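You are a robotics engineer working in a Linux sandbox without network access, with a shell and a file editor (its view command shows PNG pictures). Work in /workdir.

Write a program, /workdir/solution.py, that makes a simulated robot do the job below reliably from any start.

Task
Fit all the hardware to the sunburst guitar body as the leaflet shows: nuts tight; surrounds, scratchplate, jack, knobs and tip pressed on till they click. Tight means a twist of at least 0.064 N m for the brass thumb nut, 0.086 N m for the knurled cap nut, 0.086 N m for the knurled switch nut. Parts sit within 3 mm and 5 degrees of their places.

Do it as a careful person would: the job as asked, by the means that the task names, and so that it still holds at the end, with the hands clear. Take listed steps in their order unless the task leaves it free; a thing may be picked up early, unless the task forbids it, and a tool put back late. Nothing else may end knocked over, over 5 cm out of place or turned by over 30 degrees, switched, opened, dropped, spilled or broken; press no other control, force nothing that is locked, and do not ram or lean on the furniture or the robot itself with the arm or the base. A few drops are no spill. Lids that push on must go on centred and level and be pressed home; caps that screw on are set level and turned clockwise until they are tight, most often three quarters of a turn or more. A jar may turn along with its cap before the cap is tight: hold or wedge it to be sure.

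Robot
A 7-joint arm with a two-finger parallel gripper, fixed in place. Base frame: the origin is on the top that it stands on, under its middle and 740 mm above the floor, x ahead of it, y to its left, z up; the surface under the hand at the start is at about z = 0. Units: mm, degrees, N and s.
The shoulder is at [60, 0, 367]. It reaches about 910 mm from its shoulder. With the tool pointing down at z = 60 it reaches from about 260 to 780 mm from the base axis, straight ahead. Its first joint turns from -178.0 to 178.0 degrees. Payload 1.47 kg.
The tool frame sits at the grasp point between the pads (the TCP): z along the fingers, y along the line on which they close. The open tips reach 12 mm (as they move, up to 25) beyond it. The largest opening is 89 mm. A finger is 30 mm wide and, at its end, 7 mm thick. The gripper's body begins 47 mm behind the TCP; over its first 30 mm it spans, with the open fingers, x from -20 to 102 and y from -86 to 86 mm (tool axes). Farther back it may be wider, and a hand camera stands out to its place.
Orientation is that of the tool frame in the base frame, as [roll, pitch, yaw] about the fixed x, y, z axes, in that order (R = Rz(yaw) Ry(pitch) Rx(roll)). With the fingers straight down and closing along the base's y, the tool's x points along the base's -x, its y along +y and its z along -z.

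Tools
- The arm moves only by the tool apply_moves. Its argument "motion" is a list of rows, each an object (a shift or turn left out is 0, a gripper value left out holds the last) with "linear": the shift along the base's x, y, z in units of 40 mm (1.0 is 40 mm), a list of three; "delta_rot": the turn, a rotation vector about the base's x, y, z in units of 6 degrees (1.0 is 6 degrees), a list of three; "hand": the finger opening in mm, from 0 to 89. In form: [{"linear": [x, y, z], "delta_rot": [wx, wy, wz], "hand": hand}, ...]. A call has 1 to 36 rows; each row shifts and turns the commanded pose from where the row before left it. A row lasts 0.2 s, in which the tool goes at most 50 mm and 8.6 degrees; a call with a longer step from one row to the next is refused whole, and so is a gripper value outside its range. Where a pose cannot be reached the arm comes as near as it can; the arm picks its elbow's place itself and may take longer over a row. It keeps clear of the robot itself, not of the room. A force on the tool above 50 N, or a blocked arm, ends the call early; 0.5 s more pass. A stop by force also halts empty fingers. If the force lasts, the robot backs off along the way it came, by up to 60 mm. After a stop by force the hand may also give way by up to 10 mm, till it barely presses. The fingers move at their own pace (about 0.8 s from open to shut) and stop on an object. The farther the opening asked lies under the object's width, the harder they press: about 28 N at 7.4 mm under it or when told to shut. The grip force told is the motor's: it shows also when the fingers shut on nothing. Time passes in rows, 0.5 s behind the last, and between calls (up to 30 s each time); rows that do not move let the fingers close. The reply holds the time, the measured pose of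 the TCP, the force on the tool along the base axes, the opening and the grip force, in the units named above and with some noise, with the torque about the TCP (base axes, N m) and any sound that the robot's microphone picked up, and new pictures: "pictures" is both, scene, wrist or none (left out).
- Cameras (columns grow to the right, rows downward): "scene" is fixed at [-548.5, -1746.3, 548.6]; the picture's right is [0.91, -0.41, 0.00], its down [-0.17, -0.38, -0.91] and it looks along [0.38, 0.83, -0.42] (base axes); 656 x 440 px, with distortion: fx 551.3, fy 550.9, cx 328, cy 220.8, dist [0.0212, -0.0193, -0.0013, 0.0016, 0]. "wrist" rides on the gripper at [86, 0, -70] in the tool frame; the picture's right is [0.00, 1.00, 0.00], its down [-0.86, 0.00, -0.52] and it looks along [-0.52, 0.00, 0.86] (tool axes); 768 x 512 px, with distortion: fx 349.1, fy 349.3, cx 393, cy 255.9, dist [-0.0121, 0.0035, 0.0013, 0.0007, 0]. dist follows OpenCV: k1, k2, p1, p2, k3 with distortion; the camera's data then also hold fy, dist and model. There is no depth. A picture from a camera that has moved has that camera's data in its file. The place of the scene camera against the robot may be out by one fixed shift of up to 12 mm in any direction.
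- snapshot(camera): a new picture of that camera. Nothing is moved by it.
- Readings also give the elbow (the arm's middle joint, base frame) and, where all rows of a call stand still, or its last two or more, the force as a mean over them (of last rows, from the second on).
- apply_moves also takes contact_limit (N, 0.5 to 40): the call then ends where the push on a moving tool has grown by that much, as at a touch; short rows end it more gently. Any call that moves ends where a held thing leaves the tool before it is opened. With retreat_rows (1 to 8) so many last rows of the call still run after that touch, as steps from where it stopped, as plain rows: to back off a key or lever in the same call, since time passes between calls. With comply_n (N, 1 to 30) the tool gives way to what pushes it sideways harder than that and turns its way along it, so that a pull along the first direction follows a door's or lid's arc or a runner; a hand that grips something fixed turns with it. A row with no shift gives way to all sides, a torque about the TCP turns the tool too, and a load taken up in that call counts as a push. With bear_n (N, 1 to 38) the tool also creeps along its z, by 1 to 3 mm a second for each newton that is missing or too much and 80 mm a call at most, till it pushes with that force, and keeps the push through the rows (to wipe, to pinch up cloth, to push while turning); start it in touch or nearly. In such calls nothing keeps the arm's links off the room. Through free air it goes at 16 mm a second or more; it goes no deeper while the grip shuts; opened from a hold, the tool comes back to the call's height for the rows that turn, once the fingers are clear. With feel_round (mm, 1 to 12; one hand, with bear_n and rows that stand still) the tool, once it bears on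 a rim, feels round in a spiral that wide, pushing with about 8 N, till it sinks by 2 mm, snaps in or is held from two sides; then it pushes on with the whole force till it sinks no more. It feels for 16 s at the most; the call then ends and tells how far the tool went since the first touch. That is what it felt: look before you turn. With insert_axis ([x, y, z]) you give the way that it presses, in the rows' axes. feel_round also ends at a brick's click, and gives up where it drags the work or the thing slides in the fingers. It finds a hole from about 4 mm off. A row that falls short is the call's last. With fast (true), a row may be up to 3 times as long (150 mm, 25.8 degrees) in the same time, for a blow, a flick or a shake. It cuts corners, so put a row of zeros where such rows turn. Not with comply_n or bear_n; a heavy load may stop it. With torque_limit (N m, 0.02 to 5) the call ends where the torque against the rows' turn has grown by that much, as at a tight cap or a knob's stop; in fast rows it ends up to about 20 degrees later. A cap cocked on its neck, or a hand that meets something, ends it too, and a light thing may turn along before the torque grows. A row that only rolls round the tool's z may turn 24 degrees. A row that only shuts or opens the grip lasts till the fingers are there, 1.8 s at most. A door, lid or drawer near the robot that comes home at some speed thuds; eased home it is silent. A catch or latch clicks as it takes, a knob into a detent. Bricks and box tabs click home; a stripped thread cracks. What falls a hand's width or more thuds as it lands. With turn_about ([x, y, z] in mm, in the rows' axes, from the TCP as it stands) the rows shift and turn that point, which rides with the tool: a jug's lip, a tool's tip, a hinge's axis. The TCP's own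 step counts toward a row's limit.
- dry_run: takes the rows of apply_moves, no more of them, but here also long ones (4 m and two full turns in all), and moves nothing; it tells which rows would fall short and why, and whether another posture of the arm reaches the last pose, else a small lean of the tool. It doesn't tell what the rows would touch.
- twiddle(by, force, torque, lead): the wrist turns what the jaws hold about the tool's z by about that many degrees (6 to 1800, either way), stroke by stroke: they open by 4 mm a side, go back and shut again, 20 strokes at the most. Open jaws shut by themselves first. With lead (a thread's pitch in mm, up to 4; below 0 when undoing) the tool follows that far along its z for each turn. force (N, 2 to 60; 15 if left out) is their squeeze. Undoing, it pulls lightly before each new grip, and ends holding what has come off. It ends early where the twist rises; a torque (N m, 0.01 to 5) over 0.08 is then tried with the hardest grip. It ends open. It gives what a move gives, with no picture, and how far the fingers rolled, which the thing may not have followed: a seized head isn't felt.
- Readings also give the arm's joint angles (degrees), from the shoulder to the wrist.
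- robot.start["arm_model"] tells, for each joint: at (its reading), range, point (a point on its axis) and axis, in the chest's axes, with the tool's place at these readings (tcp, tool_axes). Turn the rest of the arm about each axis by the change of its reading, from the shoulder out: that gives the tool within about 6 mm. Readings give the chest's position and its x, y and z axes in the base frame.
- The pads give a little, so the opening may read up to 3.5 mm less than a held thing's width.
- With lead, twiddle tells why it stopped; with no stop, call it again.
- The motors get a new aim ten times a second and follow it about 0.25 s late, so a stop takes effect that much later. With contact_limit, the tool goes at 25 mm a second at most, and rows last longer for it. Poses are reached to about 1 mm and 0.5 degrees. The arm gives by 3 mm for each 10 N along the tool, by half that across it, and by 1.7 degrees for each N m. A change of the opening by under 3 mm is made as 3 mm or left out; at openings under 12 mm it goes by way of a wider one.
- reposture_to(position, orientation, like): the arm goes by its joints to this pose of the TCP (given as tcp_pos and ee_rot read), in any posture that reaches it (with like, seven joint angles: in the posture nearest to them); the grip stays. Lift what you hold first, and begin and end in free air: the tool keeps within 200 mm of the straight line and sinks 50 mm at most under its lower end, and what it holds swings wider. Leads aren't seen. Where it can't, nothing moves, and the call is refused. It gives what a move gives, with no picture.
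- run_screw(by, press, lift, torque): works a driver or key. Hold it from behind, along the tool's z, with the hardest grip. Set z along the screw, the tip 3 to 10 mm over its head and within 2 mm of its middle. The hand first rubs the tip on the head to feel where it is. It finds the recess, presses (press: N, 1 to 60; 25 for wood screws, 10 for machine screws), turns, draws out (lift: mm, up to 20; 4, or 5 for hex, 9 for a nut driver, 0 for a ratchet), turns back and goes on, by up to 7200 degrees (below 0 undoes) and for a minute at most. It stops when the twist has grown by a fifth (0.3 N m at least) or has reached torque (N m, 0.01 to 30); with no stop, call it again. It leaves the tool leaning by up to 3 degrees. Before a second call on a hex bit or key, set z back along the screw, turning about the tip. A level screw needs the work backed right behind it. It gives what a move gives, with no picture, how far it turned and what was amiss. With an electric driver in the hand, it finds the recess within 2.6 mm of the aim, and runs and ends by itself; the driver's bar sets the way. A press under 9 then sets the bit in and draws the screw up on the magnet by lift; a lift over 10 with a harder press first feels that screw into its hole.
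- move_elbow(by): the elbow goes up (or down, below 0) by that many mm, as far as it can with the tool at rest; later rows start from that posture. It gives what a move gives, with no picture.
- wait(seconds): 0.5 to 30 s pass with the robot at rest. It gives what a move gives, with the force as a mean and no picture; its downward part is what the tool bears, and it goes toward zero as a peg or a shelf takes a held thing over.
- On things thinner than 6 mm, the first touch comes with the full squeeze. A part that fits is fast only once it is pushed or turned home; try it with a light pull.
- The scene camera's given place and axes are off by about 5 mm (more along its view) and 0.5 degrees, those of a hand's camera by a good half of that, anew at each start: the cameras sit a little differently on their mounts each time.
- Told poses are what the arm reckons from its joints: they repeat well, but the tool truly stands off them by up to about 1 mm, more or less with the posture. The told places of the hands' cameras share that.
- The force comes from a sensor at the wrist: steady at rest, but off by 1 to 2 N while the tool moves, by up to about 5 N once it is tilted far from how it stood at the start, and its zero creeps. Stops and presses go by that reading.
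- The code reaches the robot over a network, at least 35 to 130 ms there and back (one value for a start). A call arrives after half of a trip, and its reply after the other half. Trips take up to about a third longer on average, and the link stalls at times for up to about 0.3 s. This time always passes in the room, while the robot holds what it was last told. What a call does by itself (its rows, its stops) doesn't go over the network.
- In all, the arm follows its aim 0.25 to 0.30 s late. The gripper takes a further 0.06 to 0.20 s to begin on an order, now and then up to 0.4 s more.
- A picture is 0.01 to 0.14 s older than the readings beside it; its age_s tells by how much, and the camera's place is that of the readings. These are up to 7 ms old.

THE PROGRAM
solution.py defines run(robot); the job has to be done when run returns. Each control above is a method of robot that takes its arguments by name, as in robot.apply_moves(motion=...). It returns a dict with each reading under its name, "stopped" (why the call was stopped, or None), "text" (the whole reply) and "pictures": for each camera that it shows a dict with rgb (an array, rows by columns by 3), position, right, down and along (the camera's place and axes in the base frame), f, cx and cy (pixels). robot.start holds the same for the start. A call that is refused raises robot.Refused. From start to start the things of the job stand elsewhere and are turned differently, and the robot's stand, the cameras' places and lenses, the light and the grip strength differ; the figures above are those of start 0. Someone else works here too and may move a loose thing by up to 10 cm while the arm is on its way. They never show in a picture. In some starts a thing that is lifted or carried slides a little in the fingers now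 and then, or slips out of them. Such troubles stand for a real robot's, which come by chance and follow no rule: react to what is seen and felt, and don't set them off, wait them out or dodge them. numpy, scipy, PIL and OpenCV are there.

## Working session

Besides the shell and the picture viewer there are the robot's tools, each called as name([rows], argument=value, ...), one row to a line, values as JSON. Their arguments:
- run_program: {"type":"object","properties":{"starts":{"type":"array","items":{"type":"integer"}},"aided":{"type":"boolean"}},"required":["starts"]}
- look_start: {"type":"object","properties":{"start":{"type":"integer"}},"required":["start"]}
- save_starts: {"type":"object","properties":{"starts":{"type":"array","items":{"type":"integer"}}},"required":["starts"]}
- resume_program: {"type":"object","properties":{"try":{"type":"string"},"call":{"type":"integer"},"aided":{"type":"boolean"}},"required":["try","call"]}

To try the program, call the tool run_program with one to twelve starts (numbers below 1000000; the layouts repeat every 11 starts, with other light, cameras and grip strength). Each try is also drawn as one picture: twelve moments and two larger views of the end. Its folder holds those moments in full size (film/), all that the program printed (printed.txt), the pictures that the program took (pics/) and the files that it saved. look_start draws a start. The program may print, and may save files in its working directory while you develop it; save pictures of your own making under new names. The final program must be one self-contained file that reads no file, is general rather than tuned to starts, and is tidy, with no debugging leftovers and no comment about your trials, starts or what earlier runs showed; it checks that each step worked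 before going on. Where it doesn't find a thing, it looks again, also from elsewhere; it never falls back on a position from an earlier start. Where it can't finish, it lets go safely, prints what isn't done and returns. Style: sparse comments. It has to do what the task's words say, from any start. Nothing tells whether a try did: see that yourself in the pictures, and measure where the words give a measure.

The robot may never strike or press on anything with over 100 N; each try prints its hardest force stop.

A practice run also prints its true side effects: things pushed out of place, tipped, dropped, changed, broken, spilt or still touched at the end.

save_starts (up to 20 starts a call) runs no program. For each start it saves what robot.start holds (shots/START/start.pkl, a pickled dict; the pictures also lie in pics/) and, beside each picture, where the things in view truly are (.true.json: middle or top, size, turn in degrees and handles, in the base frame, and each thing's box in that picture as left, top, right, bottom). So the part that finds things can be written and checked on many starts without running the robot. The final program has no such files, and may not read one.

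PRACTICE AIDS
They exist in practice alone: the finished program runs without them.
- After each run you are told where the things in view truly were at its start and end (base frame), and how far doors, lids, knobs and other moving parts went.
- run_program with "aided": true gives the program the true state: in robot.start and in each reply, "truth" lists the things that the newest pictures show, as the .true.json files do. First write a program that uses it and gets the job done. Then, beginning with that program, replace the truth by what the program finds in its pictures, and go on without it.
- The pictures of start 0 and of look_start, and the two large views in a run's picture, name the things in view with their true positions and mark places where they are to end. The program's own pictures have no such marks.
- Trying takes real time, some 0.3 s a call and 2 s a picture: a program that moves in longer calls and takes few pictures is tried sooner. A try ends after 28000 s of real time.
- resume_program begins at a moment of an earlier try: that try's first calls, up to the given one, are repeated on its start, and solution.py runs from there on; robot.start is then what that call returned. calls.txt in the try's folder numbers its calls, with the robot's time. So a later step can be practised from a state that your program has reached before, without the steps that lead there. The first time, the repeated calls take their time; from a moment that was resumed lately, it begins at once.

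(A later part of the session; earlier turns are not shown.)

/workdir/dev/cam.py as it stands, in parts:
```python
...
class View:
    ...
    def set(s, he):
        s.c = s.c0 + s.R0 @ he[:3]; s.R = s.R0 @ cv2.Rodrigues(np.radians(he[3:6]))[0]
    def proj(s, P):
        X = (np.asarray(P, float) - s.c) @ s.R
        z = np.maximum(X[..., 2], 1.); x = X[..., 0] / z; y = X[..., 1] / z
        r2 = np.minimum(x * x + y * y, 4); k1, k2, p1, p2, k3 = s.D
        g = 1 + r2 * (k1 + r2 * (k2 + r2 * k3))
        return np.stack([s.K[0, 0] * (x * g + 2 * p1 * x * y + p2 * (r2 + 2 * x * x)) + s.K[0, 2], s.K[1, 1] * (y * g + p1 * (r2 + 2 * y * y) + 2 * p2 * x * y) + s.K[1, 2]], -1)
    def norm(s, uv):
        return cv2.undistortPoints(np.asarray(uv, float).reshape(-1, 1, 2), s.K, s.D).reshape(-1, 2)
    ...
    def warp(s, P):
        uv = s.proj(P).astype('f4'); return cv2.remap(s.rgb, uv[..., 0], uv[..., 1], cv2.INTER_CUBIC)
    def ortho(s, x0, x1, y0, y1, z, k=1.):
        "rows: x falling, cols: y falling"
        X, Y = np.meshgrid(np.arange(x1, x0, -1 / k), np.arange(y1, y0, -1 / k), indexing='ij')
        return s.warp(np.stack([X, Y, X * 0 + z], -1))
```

run_program(starts=[2], aided=true)

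```text
start 2: the program ran to its end; ended at 121 s after 86 calls; force stops 0; side effects: none; picture: runs/007_start2/film.png
truly, at the start (base frame, mm): guitar bridge middle [580.0, -50.0, 7.0], turned -49.0 degrees; guitar tailpiece middle [367.0, 14.0, 7.0], turned -90.0 degrees; nickel humbucker middle [183.0, 563.0, 13.0], turned -166.0 degrees; black humbucker middle [274.0, 681.0, 13.0], turned 120.0 degrees; blue block battery middle [496.0, 9.0, 9.0], turned 6.0 degrees; black switch washer middle [313.0, -154.0, 18.0], turned -90.0 degrees; knurled cap nut middle [253.0, -87.0, 16.0], turned -106.0 degrees; brass thumb nut middle [199.0, -135.0, 13.0], turned -87.0 degrees; knurled cap nut middle [257.0, -127.0, 16.0], turned -97.0 degrees; cream scratchplate middle [470.0, -168.0, 7.0], turned 138.0 degrees; knurled switch nut middle [300.0, -68.0, 14.0], turned -94.0 degrees; amber switch tip middle [144.0, -127.0, 6.0], turned -165.0 degrees; gold volume knob middle [528.0, -62.0, 8.0], turned 23.0 degrees; gold volume knob middle [369.0, -241.0, 8.0], turned 86.0 degrees; black tone knob middle [489.0, -125.0, 8.0], turned 26.0 degrees; black tone knob middle [344.0, -94.0, 18.0], turned 94.0 degrees
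truly, at the end (base frame, mm): guitar bridge middle [580.0, -50.0, 7.0], turned -49.0 degrees; guitar tailpiece middle [367.0, 14.0, 7.0], turned -90.0 degrees; nickel humbucker middle [183.0, 563.0, 13.0], turned -166.0 degrees; black humbucker middle [274.0, 681.0, 13.0], turned 120.0 degrees; blue block battery middle [496.0, 9.0, 9.0], turned 6.0 degrees; black switch washer middle [313.0, -154.0, 18.0], turned -90.0 degrees; brass thumb nut middle [207.0, -84.0, 13.0], turned -85.0 degrees; knurled cap nut middle [253.0, -87.0, 16.0], turned -106.0 degrees; brass thumb nut middle [199.0, -135.0, 13.0], turned -87.0 degrees; knurled cap nut middle [257.0, -127.0, 16.0], turned -97.0 degrees; cream scratchplate middle [470.0, -168.0, 7.0], turned 138.0 degrees; knurled switch nut middle [300.0, -68.0, 14.0], turned -94.0 degrees; amber switch tip middle [144.0, -127.0, 6.0], turned -165.0 degrees; gold volume knob middle [528.0, -62.0, 8.0], turned 23.0 degrees; gold volume knob middle [369.0, -241.0, 8.0], turned 86.0 degrees; black tone knob middle [489.0, -125.0, 8.0], turned 26.0 degrees
like refused [291. 154. 183.] None
like refused [255. -87. 116.] None
refused it found no way there; nothing moved
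```

```bash
cd /workdir; cat > dev/ba.py <<'EOF'
import sys; sys.path.insert(0,'/workdir/dev')
from cam import *
from scipy.optimize import least_squares
def matches(V, pairs=None):
    sift = cv2.SIFT_create(1500, contrastThreshold=0.02); F=[]
    for v in V:
        g = cv2.cvtColor(v.rgb, cv2.COLOR_RGB2GRAY); m = np.full(g.shape,255,'u1'); m[310:, :290]=0; m[310:,500:]=0; m[495:]=0
        k, d = sift.detectAndCompute(g, m); F.append((v.norm([x.pt for x in k]), d))
    out=[]; bf=cv2.BFMatcher()
    for i in range(len(V)):
        for j in range(i):
            m=[a for a,b in bf.knnMatch(F[i][1],F[j][1],k=2) if a.distance<.7*b.distance]
            if len(m)<15: continue
            out.append((i,j,np.c_[F[i][0][[x.queryIdx for x in m]],np.ones(len(m))],np.c_[F[j][0][[x.trainIdx for x in m]],np.ones(len(m))]))
    return out
def resid(V, M):
    r=[]
    for i,j,a,b in M:
        da=a@V[i].R.T; db=b@V[j].R.T; t=V[j].c-V[i].c
        na=np.cross(t,db); nb=np.cross(t,da)
        r.append(349*(da*na).sum(1)/np.sqrt(((na@V[i].R)[:,:2]**2).sum(1)+((nb@V[j].R)[:,:2]**2).sum(1)))
    return r
def calib(V, M):
    def f(he):
        for v in V: v.set(he)
        return np.r_[np.concatenate(resid(V,M)), he[:3]/10]
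    he=np.zeros(6)
    for sc in (3,1,.4):
        he=least_squares(f,he,loss='cauchy',f_scale=sc,diff_step=None).x
    r=f(he); return he, r
if __name__=='__main__':
    L=pickle.load(open(sys.argv[1],'rb')); V=[View(l['pic']) for l in L]
    M=matches(V); print(len(M), sum(len(m[2]) for m in M), np.median(np.abs(np.concatenate(resid(V,M)))))
    he,r=calib(V,M); print(he.round(3), np.median(np.abs(r)))
    for k in range(3):
        print(calib(V,M[k::3])[0].round(3))
    for v in V: v.set(he)
    R=resid(V,M); print(np.round([np.median(x) for x in R],1)[:80])
    for l in L[:3]: print((l['pic']['position']-l['p'])@l['R'], np.array([l['pic'][k] for k in ('right','down','along')])@l['R'], l['keys'])
EOF
time python3 dev/ba.py runs/007_start2/log.pkl; python3 - <<'EOF'
import pickle,cv2,numpy as np
L=pickle.load(open('/workdir/runs/007_start2/log.pkl','rb'))
ims=[L[i]['pic']['rgb'][:,:,::-1] for i in (13,17,19,26)]
cv2.imwrite('/workdir/pics/t.jpg',np.vstack([np.hstack(ims[:2]),np.hstack(ims[2:])]))
EOF
```

```text
211 6032 7.2958936400314105
[ 0.206  3.155  1.568  0.283 -0.033  0.439] 7.269679813300443
[ 0.784  3.197  1.601  0.272 -0.169  0.379]
[ 0.089  3.6    1.16   0.34  -0.024  0.488]
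[ 0.275  2.675  1.815  0.219 -0.038  0.441]
[ 2.000e-01  2.000e-01  0.000e+00 -4.000e-01 -8.000e-01 -4.000e-01
  1.000e-01 -1.000e-01 -3.000e-01  0.000e+00 -1.000e-01 -3.000e-01
 -1.190e+01 -4.000e-01 -2.000e-01 -5.000e-01 -2.000e-01 -4.900e+00
 -2.270e+01 -2.000e-01 -4.000e-01 -2.000e-01 -4.000e-01 -1.780e+01
  1.000e-01 -1.000e-01 -2.660e+01  4.000e-01  2.000e-01  2.000e-01
 -4.240e+01  4.000e-01 -1.000e+00 -3.000e-01  3.600e+01 -3.000e-01
 -4.000e-01 -2.000e-01 -3.000e-01 -2.000e-01  1.420e+01 -3.000e-01
 -7.000e-01  5.000e-01 -6.000e-01  0.000e+00  0.000e+00  7.000e-01
 -4.000e-01  5.000e-01  1.000e-01  0.000e+00  3.000e-01  3.000e-01
 -3.014e+02  7.000e-01 -8.000e-01 -1.000e-01  1.000e-01 -7.000e-01
  3.000e-01 -1.270e+01  3.000e-01  7.000e-01  5.000e-01  7.000e-01
  1.100e+00 -0.000e+00 -1.000e-01  1.300e+00  7.200e+00  5.000e-01
  1.000e-01  3.000e-01 -0.000e+00  3.000e-01 -2.000e-01 -2.000e-01
 -0.000e+00 -1.680e+01]
[ 86.33286897  -0.77458123 -69.53585952] [[-4.77895510e-04  1.00004767e+00 -5.31470413e-04]
 [-8.55558350e-01 -6.84538013e-04 -5.17795810e-01]
 [-5.17769445e-01  3.25989460e-04  8.55522119e-01]] ['stopped', 'text', 'taken', 'truth', 'pictures']
[ 86.26906022  -0.75760265 -69.85152316] [[-1.32499152e-03  9.99948303e-01 -5.34981351e-04]
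 [-8.55989451e-01 -1.48183963e-03 -5.16960564e-01]
 [-5.16942717e-01 -2.15980226e-04  8.56021723e-01]] ['stopped', 'text', 'taken', 'truth', 'pictures']
[ 86.65043068  -0.3963264  -69.62338536] [[-1.45825480e-03  9.99985676e-01  4.14097552e-04]
 [-8.55568464e-01 -1.04187913e-03 -5.17565510e-01]
 [-5.17625882e-01 -1.14516191e-03  8.55583622e-01]] ['stopped', 'text', 'taken', 'truth', 'pictures']
real	0m6.776s
user	0m11.668s
sys	0m0.335s
```

View /workdir/pics/t.jpg

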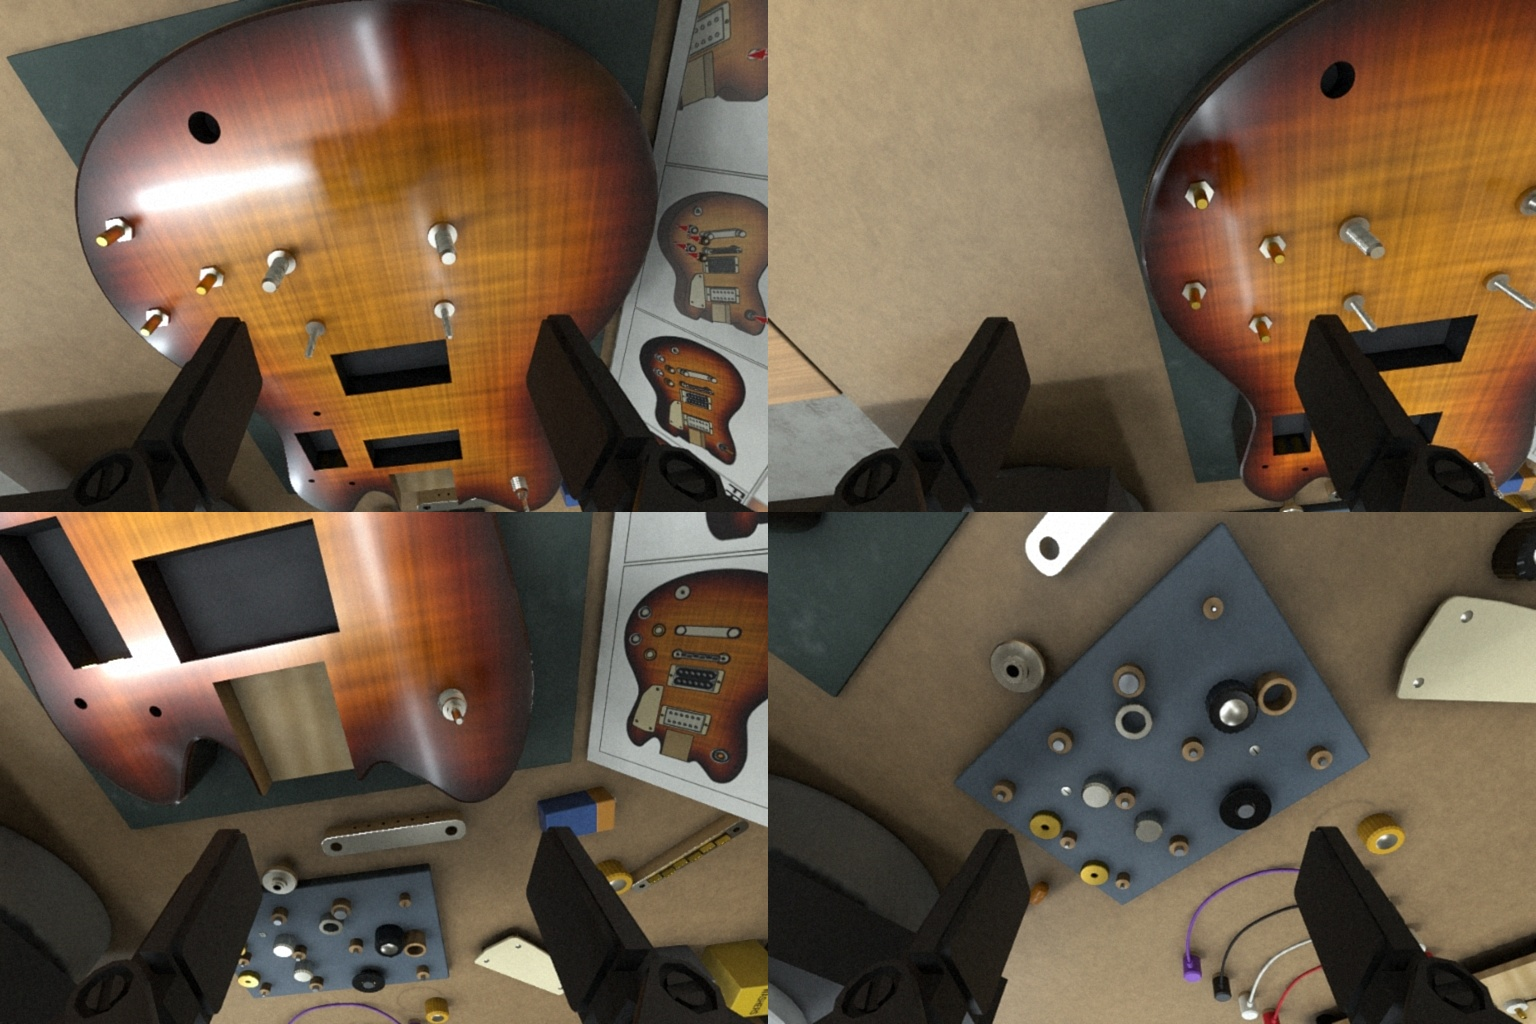

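```bash
cd /workdir
python3 - <<'EOF'
import sys; sys.path.insert(0,'dev')
from cam import *
L=pickle.load(open('runs/007_start2/log.pkl','rb')); he=np.array([0.206,3.155,1.568,0.283,-0.033,0.439])
V=[View(l['pic'],he) for l in L]
x0,x1,y0,y1=120,480,20,490
def med(z,k,idx):
    X, Y = np.meshgrid(np.arange(x1, x0, -1 / k), np.arange(y1, y0, -1 / k), indexing='ij'); P=np.stack([X,Y,X*0+z],-1)
    S=[]
    for i in idx:
        v=V[i]; uv=v.proj(P); ok=(uv[...,0]>0)&(uv[...,0]<767)&(uv[...,1]>0)&(uv[...,1]<490)&~((uv[...,1]>310)&((uv[...,0]<270)|(uv[...,0]>520)))
        im=v.warp(P).astype('f2'); im[~ok]=np.nan; S.append(im)
    return np.nan_to_num(np.nanmedian(np.array(S),0)).astype('u1')
for z in (44,46,47,48,49,50,52):
    a=V[2].ortho(250,350,150,300,z).astype('f4'); b=V[3].ortho(250,350,150,300,z).astype('f4'); c=V[8].ortho(250,350,150,300,z).astype('f4')
    print(z,np.abs(cv2.Laplacian(cv2.GaussianBlur(a+b+c,(0,0),1),-1)).mean())
k=3; im=med(48,k,range(0,13))[:,:,::-1].copy()
for x in range(150,480,50): cv2.line(im,(0,(x1-x)*k),(12,(x1-x)*k),(0,255,0)); cv2.putText(im,str(x),(14,(x1-x)*k+4),0,.45,(0,255,0))
for y in range(50,490,50): cv2.line(im,((y1-y)*k,0),((y1-y)*k,12),(0,255,0)); cv2.putText(im,str(y),((y1-y)*k-12,26),0,.45,(0,255,0))
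cv2.imwrite('pics/t.jpg',im)
EOF
```

```text
44 8.8919115
46 9.367697
47 9.219073
48 8.580891
49 7.871244
50 7.253325
52 7.2673473
```

View /workdir/pics/t.jpg

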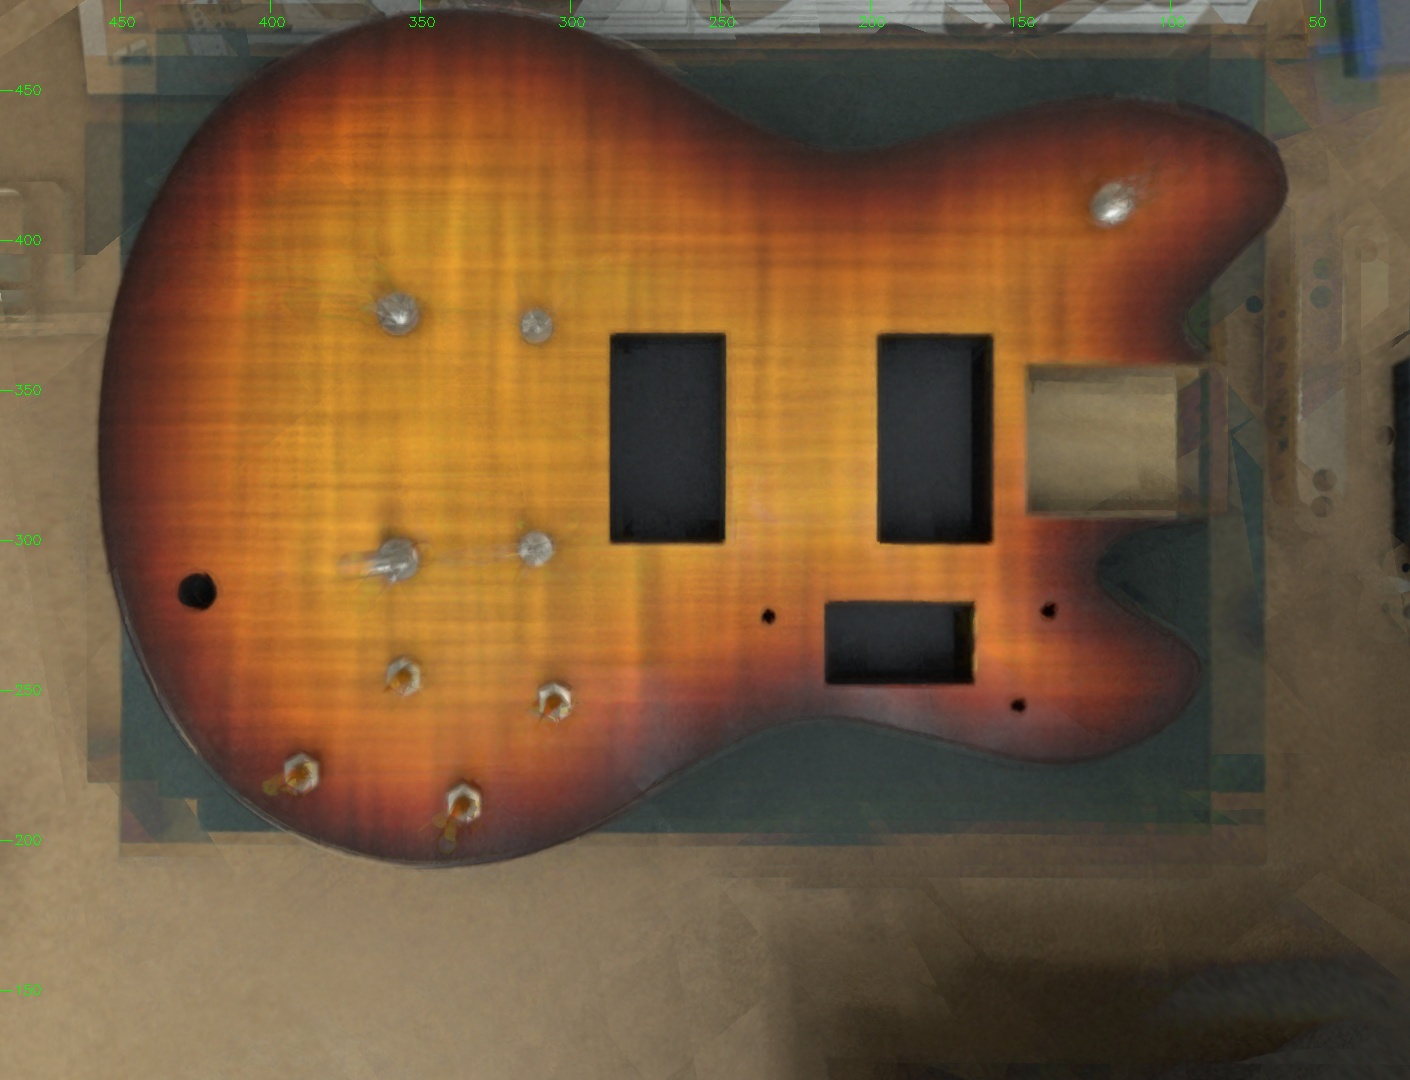

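```bash
cd /workdir; mkdir -p src; cat > src/a_geom.py <<'EOF'
"""Fits the hardware to the sunburst guitar body, in the leaflet's order."""
import itertools
import math

import cv2
import numpy as np
from scipy import ndimage
from scipy.optimize import least_squares
from scipy.spatial.transform import Rotation

X, Y, Z = np.eye(3)


# ---------------------------------------------------------------- geometry

def vec(*values):
    return np.array(values, float)


def unit(v):
    return v / np.maximum(np.linalg.norm(v, axis=-1, keepdims=True), 1e-9)


def norm(v):
    return float(np.linalg.norm(v))


def turn(axis, degrees):
    return cv2.Rodrigues(unit(np.asarray(axis, float)) * math.radians(degrees))[0]


def rotvec(R):
    return Rotation.from_matrix(R).as_rotvec(degrees=True)


def from_rotvec(degrees):
    return cv2.Rodrigues(np.radians(np.asarray(degrees, float)))[0]


def wrap(degrees, period=360):
    return (degrees + period / 2) % period - period / 2


def heading(v):
    return math.degrees(math.atan2(v[1], v[0]))


def angle(a, b):
    return math.degrees(math.atan2(norm(np.cross(a, b)), np.dot(a, b)))


def swing(a, b):
    """The least rotation that takes direction a to direction b."""
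    axis = np.cross(a, b)
    if norm(axis) < 1e-9:
        axis = np.cross(a, X if abs(a[0]) < 0.9 else Y)
    return turn(axis, angle(a, b))


class Pose:
    def __init__(self, p=(0, 0, 0), R=np.eye(3)):
        self.p, self.R = np.array(p, float), np.array(R, float)

    def __matmul__(self, other):
        return Pose(self(other.p), self.R @ other.R)

    def __call__(self, points):
        return np.asarray(points, float) @ self.R.T + self.p

    def inv(self):
        return Pose(-self.p @ self.R, self.R.T)

    def local(self, points):
        return (np.asarray(points, float) - self.p) @ self.R

    def shifted(self, d):
        return Pose(self.p + d, self.R)

    def nudged(self, step):
        return Pose(self.p + step[:3], from_rotvec(step[3:]) @ self.R)

    @property
    def axis(self):
        return self.R[:, 2]

    @property
    def yaw(self):
        return heading(self.R[:, 0])

    @property
    def tilt(self):
        return angle(self.axis, Z)


def flat(x, y, z, yaw=0.):
    return Pose((x, y, z), turn(Z, yaw))


# ---------------------------------------------------------------- solid models

def circle(r, x=0., y=0.):
    a = np.linspace(0, 2 * math.pi, 48, endpoint=False)
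    return np.c_[x + r * np.cos(a), y + r * np.sin(a)]


def box(dx, dy, x=0., y=0., r=0.):
    corners = np.array([[1, 1], [-1, 1], [-1, -1], [1, -1]]) * [dx / 2 - r, dy / 2 - r] + [x, y]
    if not r:
        return corners
    a = np.radians(np.arange(4)[:, None] * 90 + np.linspace(0, 90, 7))
    return (corners[:, None] + r * np.stack([np.cos(a), np.sin(a)], -1)).reshape(-1, 2)


def resample(outline, spacing):
    """Evenly spread points and tangents along a closed outline."""
    side = np.roll(outline, -1, 0) - outline
    length = np.linalg.norm(side, axis=1)
    ends = np.cumsum(length)
    count = max(8, round(ends[-1] / spacing))
    s = (np.arange(count) + 0.5) * ends[-1] / count
    i = np.searchsorted(ends, s)
    return outline[i] + side[i] * (1 - (ends[i] - s) / length[i])[:, None], unit(side[i])


class Shape:
    """A stack of prisms (z0, z1, outline), less its hollows, with lines drawn on it (z, outline)."""
    CELL = 0.5
    MARCH = vec(1.2, 2, 3, 4, 5.5, 7, 9, 12, 15, 19, 24, 30)

    def __init__(self, solids, hollows=(), lines=(), spacing=2.):
        self.solids, self.spacing = solids, spacing
        prisms = list(solids) + list(hollows)
        rims = [(z, o) for z0, z1, o in prisms for z in (z0, z1)] + list(lines)
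        points, tangents = [], []
        for z, outline in rims:
            p, t = resample(outline, spacing)
            points.append(np.c_[p, np.full(len(p), z)])
            tangents.append(np.c_[t, np.zeros(len(t))])
        self.points, self.tangents = np.vstack(points), np.vstack(tangents)
        self.low, self.high = self.points.min(0), self.points.max(0)
        self.centre = (self.low + self.high) / 2
        self.radius = float(np.linalg.norm(self.points - self.centre, axis=1).max())
        self.walls = []
        for z0, z1, outline in prisms:
            side = unit(np.roll(outline, -1, 0) - outline)
            sharp = (side * np.roll(side, 1, 0)).sum(1) < 0.7
            count = round((z1 - z0) / spacing)
            if count:
                heights = z0 + (np.arange(count) + 0.5) * (z1 - z0) / count
                self.walls.append((outline, side[:, ::-1] * [1, -1], sharp, heights))
        self.origin = self.low - 2 * self.CELL
        size = np.ceil((self.high - self.origin) / self.CELL).astype(int) + 3
        self.cells = np.zeros(size[[2, 1, 0]], bool)
        for value, group, margin in ((True, solids, 0.3), (False, hollows, -0.3)):
            for z0, z1, outline in group:
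                mask = np.zeros(size[[1, 0]], np.uint8)
                cv2.fillPoly(mask, [np.round((outline - self.origin[:2]) / self.CELL * 16).astype(np.int32)], 1, shift=4)
                z = self.origin[2] + np.arange(size[2]) * self.CELL
                layers = (z > z0 - 0.3) & (z < z1 + 0.3) if not value else (z >= z0 - 0.25) & (z <= z1 + 0.25)
                self.cells[np.ix_(layers)] = np.where(mask > 0, value, self.cells[layers])
        self.core = ndimage.binary_erosion(self.cells)

    def holds(self, points):
        i = np.clip(np.round((points - self.origin) / self.CELL).astype(int), 0, vec(*self.core.shape[::-1]).astype(int) - 1)
        return self.core[i[..., 2], i[..., 1], i[..., 0]]

    def edges(self, eye):
        """Points and tangents of the edges seen from eye, all in the shape's own frame."""
        points, tangents = [self.points], [self.tangents]
        for outline, normals, sharp, heights in self.walls:
            front = ((eye[:2] - outline) * normals).sum(1) > 0
            for corner in outline[sharp | (front != np.roll(front, 1))]:
                points.append(np.c_[np.tile(corner, (len(heights), 1)), heights])
                tangents.append(np.tile(Z, (len(heights), 1)))
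        points, tangents = np.vstack(points), np.vstack(tangents)
        way = unit(eye - points)
        seen = ~self.holds(points[:, None] + way[:, None] * self.MARCH[:, None]).any(1)
        seen &= np.abs((way * tangents).sum(1)) < 0.97
        return points[seen], tangents[seen]
EOF
python3 - <<'EOF'
import sys; sys.path.insert(0,'dev')
from cam import *
L=pickle.load(open('runs/004_start0/log.pkl','rb'))
ims=[L[i]['pic']['rgb'][200:,:,::-1] for i in (0,2,4,6)]
print([L[i]['tag'] for i in (0,2,4,6)])
im=np.vstack([np.hstack(ims[:2]),np.hstack(ims[2:])])
cv2.imwrite('pics/t.jpg',(255*(im/255.)**.6).astype('u1'))
L=pickle.load(open('runs/007_start2/log.pkl','rb')); he=np.array([0.206,3.155,1.568,0.283,-0.033,0.439])
V=[View(l['pic'],he) for l in L]
def side(P, idx, half=16, up=36):
    out=[]
    for i in idx:
        v=V[i]; d=np.array(P)-v.c; d[2]=0; d/=np.linalg.norm(d); r=np.array([d[1],-d[0],0]); k=7
        a,b=np.meshgrid(np.arange(-half,half,1/k),np.arange(up,-10,-1/k))
        im=v.warp(np.array(P)+a[...,None]*r+b[...,None]*[0,0,1])[:,:,::-1].copy()
        for h in range(0,up,5): cv2.line(im,(0,(up-h)*k),(8,(up-h)*k),(0,255,0)); cv2.putText(im,str(h),(10,(up-h)*k+4),0,.35,(0,255,0))
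        out.append(im)
    return out
def best(P):
    s=[]
    for i,v in enumerate(V):
        uv=v.proj(np.array(P)+[0,0,12]); d=np.array(P)-v.c; ang=np.degrees(np.arctan2(np.hypot(*d[:2]),-d[2]))
        if 40<uv[0]<730 and 40<uv[1]<480 and (uv[1]<290 or 300<uv[0]<490) and ang>25: s.append((np.linalg.norm(d)/np.sin(np.radians(ang)),i))
    return [i for _,i in sorted(s)[:2]]
o=[]
for P in ([371,311.5,46],[375,357.5,46],[254,355.5,46],[412,119.5,46]): o+=side(P,best(P))
cv2.imwrite('pics/t2.jpg',np.hstack(o))
EOF
```

```text
['f89', 'f50', 'f20', 'f0']
```

View /workdir/pics/t.jpg

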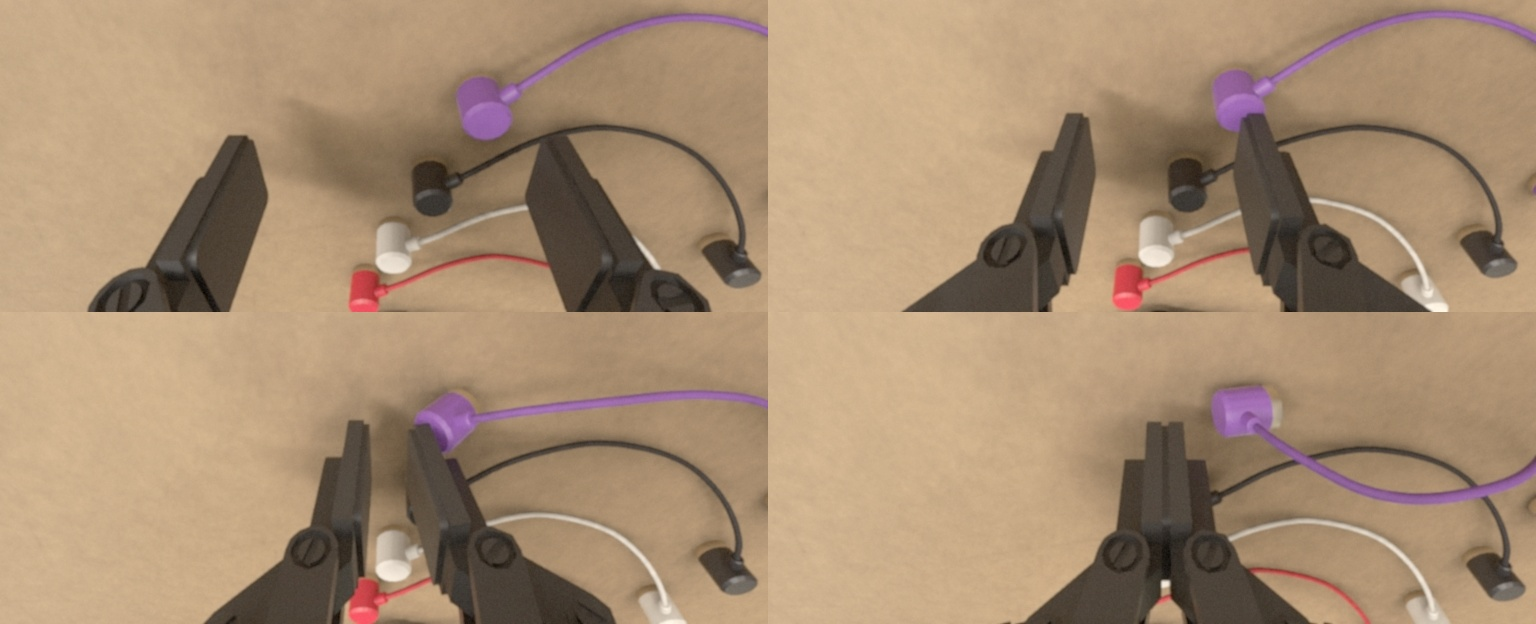

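View /workdir/pics/t2.jpg

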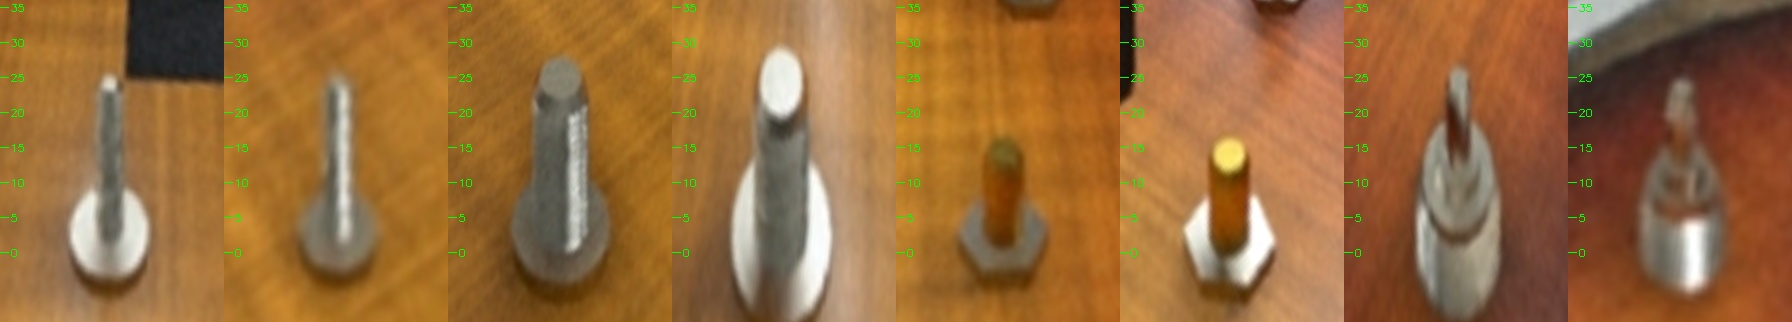

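```bash
cd /workdir
cat > src/b_vision.py <<'EOF'


# ---------------------------------------------------------------- pictures

def reach(width):
    """How far the fingertips stand beyond the TCP at this opening."""
    return math.sqrt(55 ** 2 - (width / 2 - 8.9) ** 2) - 30


def finger_blocks(width):
    """Corner points of the pad, knuckle and link of either finger, in the tool frame."""
    tip, y = reach(width), width / 2
    pad = list(itertools.product((-15.5, 15.5), (y - 0.3, y + 7.3), (tip + 0.3, tip - 50)))
    knuckle = list(itertools.product((-15.5, 15.5), (y, y + 13), (tip - 18, tip - 60)))
    link = list(itertools.product((-19, 19), (y + 3, y + 21), (tip - 42, tip - 60)))
    link += list(itertools.product((-19, 19), (15, y + 48), (-62, -70)))
    return [vec(*block) * [1, side, 1] for block in (pad, knuckle, link) for side in (1, -1)]


class View:
    """One picture of the wrist camera. The mount is its correction: three shifts and three turns."""
    NOMINAL = Pose((86, 0, -70), vec((0, -0.8557, -0.5175), (1, 0, 0), (0, -0.5175, 0.8557)))

    def __init__(self, picture, width, mount):
        self.rgb, self.width = picture['rgb'], width
        self.size = vec(*self.rgb.shape[1::-1])
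        self.focal = vec(picture['f'], picture.get('fy', picture['f']))
        self.middle = vec(picture['cx'], picture['cy'])
        self.lens = np.array(picture.get('dist', np.zeros(5)), float)
        u, _, v = np.linalg.svd(vec(picture['right'], picture['down'], picture['along']).T)
        self.told = Pose(picture['position'], u @ v)
        self.tool = self.told @ self.NOMINAL.inv()
        self.image = cv2.GaussianBlur(np.sqrt(self.rgb.astype(np.float32) + 8) * 16, (0, 0), 0.8)
        self.calibrate(mount)

    def calibrate(self, mount, mask=True):
        self.pose = self.told @ Pose(mount[:3], from_rotvec(mount[3:]))
        if mask:
            hidden = np.zeros(self.rgb.shape[:2], np.uint8)
            for block in finger_blocks(self.width):
                cv2.fillConvexPoly(hidden, cv2.convexHull(self.project(self.tool(block)).astype(np.int32)), 1)
            hidden[-14:] = hidden[:2] = hidden[:, :2] = hidden[:, -2:] = 1
            self.margin = cv2.distanceTransform(1 - hidden, cv2.DIST_L2, 3)

    def project(self, points):
        q = self.pose.local(points)
        depth = np.maximum(q[..., 2], 1.)
        x, y = q[..., 0] / depth, q[..., 1] / depth
        k1, k2, p1, p2, k3 = self.lens
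        r2 = np.minimum(x * x + y * y, 4)
        gain = 1 + r2 * (k1 + r2 * (k2 + r2 * k3))
        return np.stack([x * gain + 2 * p1 * x * y + p2 * (r2 + 2 * x * x),
                         y * gain + p1 * (r2 + 2 * y * y) + 2 * p2 * x * y], -1) * self.focal + self.middle

    def clearance(self, pixels):
        """Distance in pixels from the fingers and from the picture's border."""
        i = np.clip(pixels + 0.5, 0, self.size - 1).astype(int)
        return self.margin[i[..., 1], i[..., 0]]

    def scale(self, point):
        """Pixels per millimetre at that point."""
        return self.focal[0] / max(self.pose.local(point)[2], 1.)

    def sample(self, pixels, image=None):
        pixels = pixels.astype(np.float32)
        return cv2.remap(self.image if image is None else image, pixels[..., 0], pixels[..., 1],
                         cv2.INTER_LINEAR, borderMode=cv2.BORDER_REPLICATE)

    def outline(self, shape, pose, others=()):
        """The shape's visible edge points in space and in the picture, with their normals there."""
        points, tangents = shape.edges(pose.local(self.pose.p))
        points, tangents = pose(points), tangents @ pose.R.T
        pixels = self.project(points)
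        seen = self.clearance(pixels) > 2
        way = unit(self.pose.p - points)
        for other, at in others:
            offset = at(other.centre) - points
            along = (offset * way).sum(1)
            near = seen & (np.linalg.norm(offset - along[:, None] * way, axis=1) < other.radius)
            if near.any():
                steps = np.maximum(along[near, None] + np.linspace(-1, 1, 40) * other.radius, 1.)
                seen[near] = ~other.holds(at.local(points[near, None] + way[near, None] * steps[..., None])).any(1)
        points, tangents, pixels = points[seen], tangents[seen], pixels[seen]
        run = (self.project(points + 0.1 * tangents) - pixels) * 10
        weights = np.minimum(np.linalg.norm(run, axis=1) / self.scale(pose.p), 1)
        return points, pixels, unit(run)[:, ::-1] * [1, -1], weights

    def match(self, pixels, normals, span):
        """For each point, the offset along its normal to the likeliest edge, and that edge's worth (0 to 1)."""
        steps = np.arange(-math.ceil(span) - 2, math.ceil(span) + 2.1, 0.5)
        line = pixels[:, None] + normals[:, None] * steps[:, None]
        side = normals[:, None, ::-1] * [1, -1]
        left, mid, right = self.sample(line - side), self.sample(line), self.sample(line + side)
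        profile = (left + mid + right) / 3
        across = np.linalg.norm(profile[:, 3:] - profile[:, :-3], axis=2) / 1.5
        along = np.linalg.norm(right - left, axis=2) / 2
        along = (along[:, 1:-2] + along[:, 2:-1]) / 2
        steps = steps[1:-2] + 0.25
        before, here, after = across[:, :-2], across[:, 1:-1], across[:, 2:]
        worth = here ** 2 / (here ** 2 + 3 * along[:, 1:-1] ** 2 + 4 ** 2)
        worth *= (here >= before) & (here > after) & (self.clearance(line[:, 2:-3]) > 1)
        offsets = steps[1:-1] + 0.25 * (after - before) / np.maximum(2 * here - before - after, 1e-3)
        offsets = np.where(worth > 0, offsets, 0)
        best = np.argmax(worth * (1 + here / 40) ** 0.5 * np.exp(-0.5 * (offsets / (0.6 * span)) ** 2), 1)
        rows = np.arange(len(best))
        return offsets[rows, best], worth[rows, best]


def fit(shape, pose, views, spans=(6, 4, 3, 2, 2), free=np.eye(6), others=(), stiffness=(0.05,) * 6):
    """Moves a shape till its edges lie on those in the pictures; returns the pose and the share of edges found."""
    start, score = pose, 0.
    for span in spans:
        rows, errors, weights, total = [], [], [], 1e-6
        for view in views:
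            points, pixels, normals, weight = view.outline(shape, pose, others)
            if len(points) < 4:
                continue
            offsets, worth = view.match(pixels, normals, span)
            q = view.pose.local(points)
            slope = np.c_[normals, -(normals * q[:, :2]).sum(1) / q[:, 2]] * view.focal[0] / q[:, 2:]
            slope = slope @ view.pose.R.T
            rows.append(np.c_[slope, np.radians(np.cross(points - pose.p, slope))])
            errors.append(offsets)
            weights.append(weight * worth)
            total += weight.sum()
        if not rows:
            return pose, 0.
        rows, errors, weights = np.vstack(rows) @ free.T, np.concatenate(errors), np.concatenate(weights)
        gone = free @ np.r_[pose.p - start.p, rotvec(pose.R @ start.R.T)]
        spring = np.abs(free) @ np.asarray(stiffness, float)
        step = np.zeros(len(free))
        for _ in range(4):
            w = weights / (1 + ((errors - rows @ step) / (0.3 * span)) ** 2)
            step = np.linalg.solve(rows.T @ (rows * w[:, None]) + np.diag(spring + 0.3), rows.T @ (w * errors) - spring * gone)
        score = float((weights * np.exp(-0.5 * ((errors - rows @ step) / 0.8) ** 2)).sum() / total)
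        pose = pose.nudged(step @ free)
    return pose, score
EOF
cat > dev/lib.py <<'EOF'
import glob, pickle, json, time, os
_src = ''.join(open(f).read() for f in sorted(glob.glob('/workdir/src/*.py')))
open('/workdir/dev/_all.py','w').write(_src)
exec(compile(_src, '/workdir/dev/_all.py', 'exec'))
def load(path, mount=np.zeros(6)):
    L = pickle.load(open(path, 'rb'))
    return L, [View(l['pic'], l.get('width', 88.8), mount) for l in L]
def crop(view, centre, half_mm, size=300, items=(), label=''):
    uv = view.project(centre); k = size / 2 / (half_mm * view.scale(centre))
    M = np.array([[k, 0, size / 2 - k * uv[0]], [0, k, size / 2 - k * uv[1]]])
    im = cv2.warpAffine(view.rgb[:, :, ::-1].copy(), M, (size, size), flags=cv2.INTER_CUBIC)
    for it in items:
        _, px, _, _ = view.outline(it[0], it[1])
        for p in px @ M[:, :2].T + M[:, 2]:
            cv2.circle(im, (int(p[0] * 16), int(p[1] * 16)), 12, it[2] if len(it) > 2 else (0, 255, 0), -1, cv2.LINE_AA, 4)
    if label: cv2.putText(im, label, (3, 14), 0, .45, (0, 255, 255), 1, cv2.LINE_AA)
    return im
def sheet(ims, cols, name='t'):
    ims = list(ims)
    while len(ims) % cols: ims.append(ims[0] * 0)
    cv2.imwrite(f'/workdir/pics/{name}.jpg', np.vstack([np.hstack(ims[i:i + cols]) for i in range(0, len(ims), cols)]), [1, 90])
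np.set_printoptions(suppress=True, precision=2, linewidth=170)
EOF
cat > dev/guitar_fit.py <<'EOF'
exec(open('/workdir/dev/lib.py').read())
import sys
he=vec(0.206,3.155,1.568,0.283,-0.033,0.439)
L,V=load('runs/007_start2/log.pkl',he); V=V[:25]
G=flat(334,267.5,46.3,-90)
def line(o): return Shape([],lines=[(0,o)],spacing=1.5)
feats=dict(
 cav1=(lambda p:line(box(p[0],p[1])),(0,0),[38.5,70.5]), cav2=(lambda p:line(box(p[0],p[1])),(89,0),[38.5,70.5]), bat=(lambda p:line(box(p[0],p[1])),(77,-68.3),[50,28]),
 jack=(lambda p:line(circle(p[0])),(-157,-51),[6.3]),h1=(lambda p:line(circle(p[0])),(33.5,-59.3),[2.3]),h2=(lambda p:line(circle(p[0])),(127,-57.5),[2.3]),h3=(lambda p:line(circle(p[0])),(117,-89),[2.3]))
st={k:[np.array(v[1],float),np.array(v[2],float)] for k,v in feats.items()}
for span in (6,4,3,2,2,2):
    obs=[]
    for k,(mk,_,_) in feats.items():
        sh=mk(st[k][1])
        for i,v in enumerate(V):
            pts,px,n,w=v.outline(sh,G@flat(*st[k][0],0))
            if len(pts)<4: continue
            o,wo=v.match(px,n,span); loc=(G@flat(*st[k][0],0)).local(pts)[:,:2]/st[k][1]
            obs.append((k,i,loc,px+n*o[:,None],n,np.sqrt(w*wo)))
    keys=list(feats)
    def unpack(x):
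        he=x[:6]; g=Pose(x[6:9],from_rotvec(x[9:12])@turn(Z,-90)); j=12; s={}
        for k in keys:
            m=len(st[k][1]); s[k]=[x[j:j+2],x[j+2:j+2+m]]; j+=2+m
        return he,g,s
    def f(x):
        he,g,s=unpack(x)
        for v in V: v.calibrate(he,False)
        r=[((V[i].project(g(np.c_[loc*s[k][1]+s[k][0],np.zeros(len(loc))]))-t)*n).sum(1)*w for k,i,loc,t,n,w in obs]
        f.r=r
        return np.r_[np.concatenate(r),100*s['cav1'][0],100*s['cav2'][0][1]]
    x0=np.r_[he,G.p,rotvec(G.R@turn(Z,90)),np.concatenate([np.r_[st[k][0],st[k][1]] for k in keys])]
    x=least_squares(f,x0,loss='soft_l1',f_scale=.3,max_nfev=8).x; he,G,st=unpack(x); r=f(x)
    print(span,he,G.p,x[9:12],np.median(np.abs(r)),r.std())
for k in keys: print(k,*st[k])
for v in V: v.calibrate(he)
allsh=Shape([],lines=[(0,box(*st[k][1],*st[k][0]) if len(st[k][1])==2 else circle(st[k][1][0],*st[k][0])) for k in keys],spacing=1.5)
print('per view offset (mm):')
for i,v in enumerate(V):
    p,s=fit(allsh,G,[v],spans=(3,2,2),free=np.eye(6)[[0,1,2,5]]); print(i,p.p-G.p,round(p.yaw-G.yaw,2),round(s,2),np.round(L[i]['q']))
posts=dict(post=Shape([(0,3,circle(5.5)),(3,22.5,circle(2)),(22.5,24,circle(1.3))],spacing=1),stud=Shape([(0,3,circle(7)),(3,21,circle(4)),(21,24,circle(3))],spacing=1),
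 pot=Shape([(2,12,circle(3)),(12,14,circle(2.2))],spacing=1),sw=Shape([(0,8,circle(6)),(8,10,circle(5)),(10,24,circle(1.7))],spacing=1))
ims=[]
for k,xy in (('post',(-44,37)),('post',(-44,-37)),('stud',(-90,41)),('stud',(-90,-41)),('pot',(-88,-80)),('pot',(-38,-88)),('pot',(-122,-112)),('pot',(-68,-122)),('sw',(148,78))):
    p,s=fit(posts[k],G@flat(*xy,0),V,spans=(4,3,2,2,2),free=np.eye(6)[:3]); print(k,G.local(p.p),round(s,2))
    v=max(V,key=lambda v:v.scale(p.p)*(v.clearance(v.project(p([0,0,15])))>30)*(angle(v.pose.p-p.p,Z)>30)); ims.append(crop(v,p([0,0,10]),16,210,[(posts[k],p)]))
sheet(ims,9)
pickle.dump((he,G.p,G.R),open('dev/g2.pkl','wb'))
EOF
time python3 dev/guitar_fit.py
```

```text
6 [ 0.4   2.95  2.08  0.23 -0.04  0.41] [334.55 267.31  45.59] [-0.08  0.09 -0.07] 0.24954148538630028 0.46016965952142175
4 [ 0.4   2.95  2.09  0.23 -0.04  0.41] [334.36 267.25  45.58] [-0.08  0.09 -0.09] 0.25249571210408545 0.39409223608629085
3 [ 0.4   2.95  2.09  0.23 -0.04  0.41] [334.4  267.28  45.58] [-0.09  0.09 -0.08] 0.25116255152899486 0.3815144103827271
2 [ 0.4   2.94  2.1   0.23 -0.04  0.41] [334.39 267.28  45.58] [-0.09  0.09 -0.08] 0.25158409580408236 0.37698640174867165
2 [ 0.4   2.93  2.11  0.23 -0.04  0.41] [334.39 267.28  45.56] [-0.09  0.1  -0.09] 0.2514563279580607 0.37642895269898874
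2 [ 0.4   2.93  2.11  0.23 -0.04  0.41] [334.39 267.28  45.56] [-0.09  0.1  -0.09] 0.25141915864716624 0.3764175970154741
cav1 [-0.  0.] [38.97 70.88]
cav2 [89.75 -0.  ] [38.91 70.83]
bat [ 77.67 -68.86] [50.   28.17]
jack [-157.61  -51.87] [6.44]
h1 [ 33.98 -59.91] [2.35]
h2 [127.73 -57.95] [2.36]
h3 [117.75 -89.84] [2.32]
per view offset (mm):
0 [-0.57  0.38 -0.64] 0.04 0.92 [ 44. -57.   2. 166.  -2.  40.   6.]
1 [-0.04 -0.09 -0.02] 0.03 0.96 [ 16. -11.  36. 165. -37.  -2.  51.]
2 [-0.21 -0.09 -0.04] 0.02 0.92 [ 38.   2.  18. 142.   7.  32. -50.]
3 [0.18 0.19 0.46] 0.03 0.95 [ 40.   2.  14. 142. -11.  36.  93.]
4 [ 0.04 -0.09  0.2 ] 0.02 0.93 [ 51.  12.   2. 129.   1.  43.  12.]
5 [ 0.16 -0.15  0.08] 0.02 0.92 [ 53.   4.   7. 140.  -1.  36. -69.]
6 [ 0.16 -0.02  0.17] -0.01 0.96 [ 46.  -3.   5. 147.  -0.  35. 131.]
7 [ 0.32 -0.25 -0.15] 0.02 0.96 [  10.  -18.   -2.  168. -121.  -15.   92.]
8 [-0.41  0.17 -0.13] 0.04 0.96 [ 39. -17.  -4. 162.   8.  33. -71.]
9 [ 0.12  0.18 -0.33] 0.03 0.94 [ 28. -17.   4. 162.  -8.  32.  69.]
10 [ 0.14  0.   -0.04] 0.03 0.96 [ 38.  -5.  -3. 150.  -1.  39.  -4.]
11 [-0.24  0.02 -0.1 ] 0.04 0.96 [ 42. -17.  -0. 162.  -0.  35. -88.]
12 [-0.54  0.33 -0.61] 0.01 0.94 [ 26. -20.   2. 164.   1.  35. 106.]
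13 [ 0.18 -0.01 -0.04] 0.03 0.93 [ 48.  18.   2. 131.  -1.  31. -28.]
14 [0.19 0.36 0.04] -0.02 0.95 [ 51.  17.  -1. 132.   0.  31.  79.]
15 [ 0.15 -0.13  0.37] 0.01 0.92 [ 60.  11.   1. 142.  -0.  27. -19.]
16 [0.03 0.09 0.19] 0.03 0.93 [ 58.  10.   1. 143.  -1.  27.  90.]
17 [0.02 0.05 0.23] 0.03 0.9 [ 65.   9.   4. 145.  -1.  26. -10.]
18 [ 0.04 -0.23  0.74] 0.08 0.97 [ 74.   8.  -6. 147.   2.  26.  97.]
19 [0.25 0.25 0.48] -0.0 0.96 [ 30.   0. -14. 157.   1.  23. -64.]
20 [-0.46  0.62 -0.81] -0.03 0.93 [ 28.   0. -13. 156.  -0.  23.  46.]
21 [ 0.03 -0.21 -0.17] 0.01 0.94 [ 41. -12.   0. 170.  -0.  22. -38.]
22 [-0.34 -0.04 -0.02] 0.02 0.94 [ 37. -12.   3. 170.   1.  22.  68.]
23 [0.26 0.31 0.44] 0.02 0.87 [ 68.  20.  -1. 128.   0.  32. -14.]
24 [-0.02  0.14  0.62] -0.04 0.97 [ 67.  20.  -2. 129.   1.  32.  95.]
post [-43.89  37.     0.06] 0.55
post [-43.9  -36.96   0.08] 0.57
stud [-89.86  40.94   0.27] 0.52
stud [-89.81 -40.91   0.14] 0.55
pot [-87.91 -79.88   1.52] 0.45
pot [-37.96 -87.87   1.35] 0.47
pot [-121.64 -111.75    1.39] 0.45
pot [ -67.86 -121.78    1.22] 0.45
sw [147.45  77.84   1.53] 0.47
real	0m8.329s
user	0m9.993s
sys	0m0.345s
```

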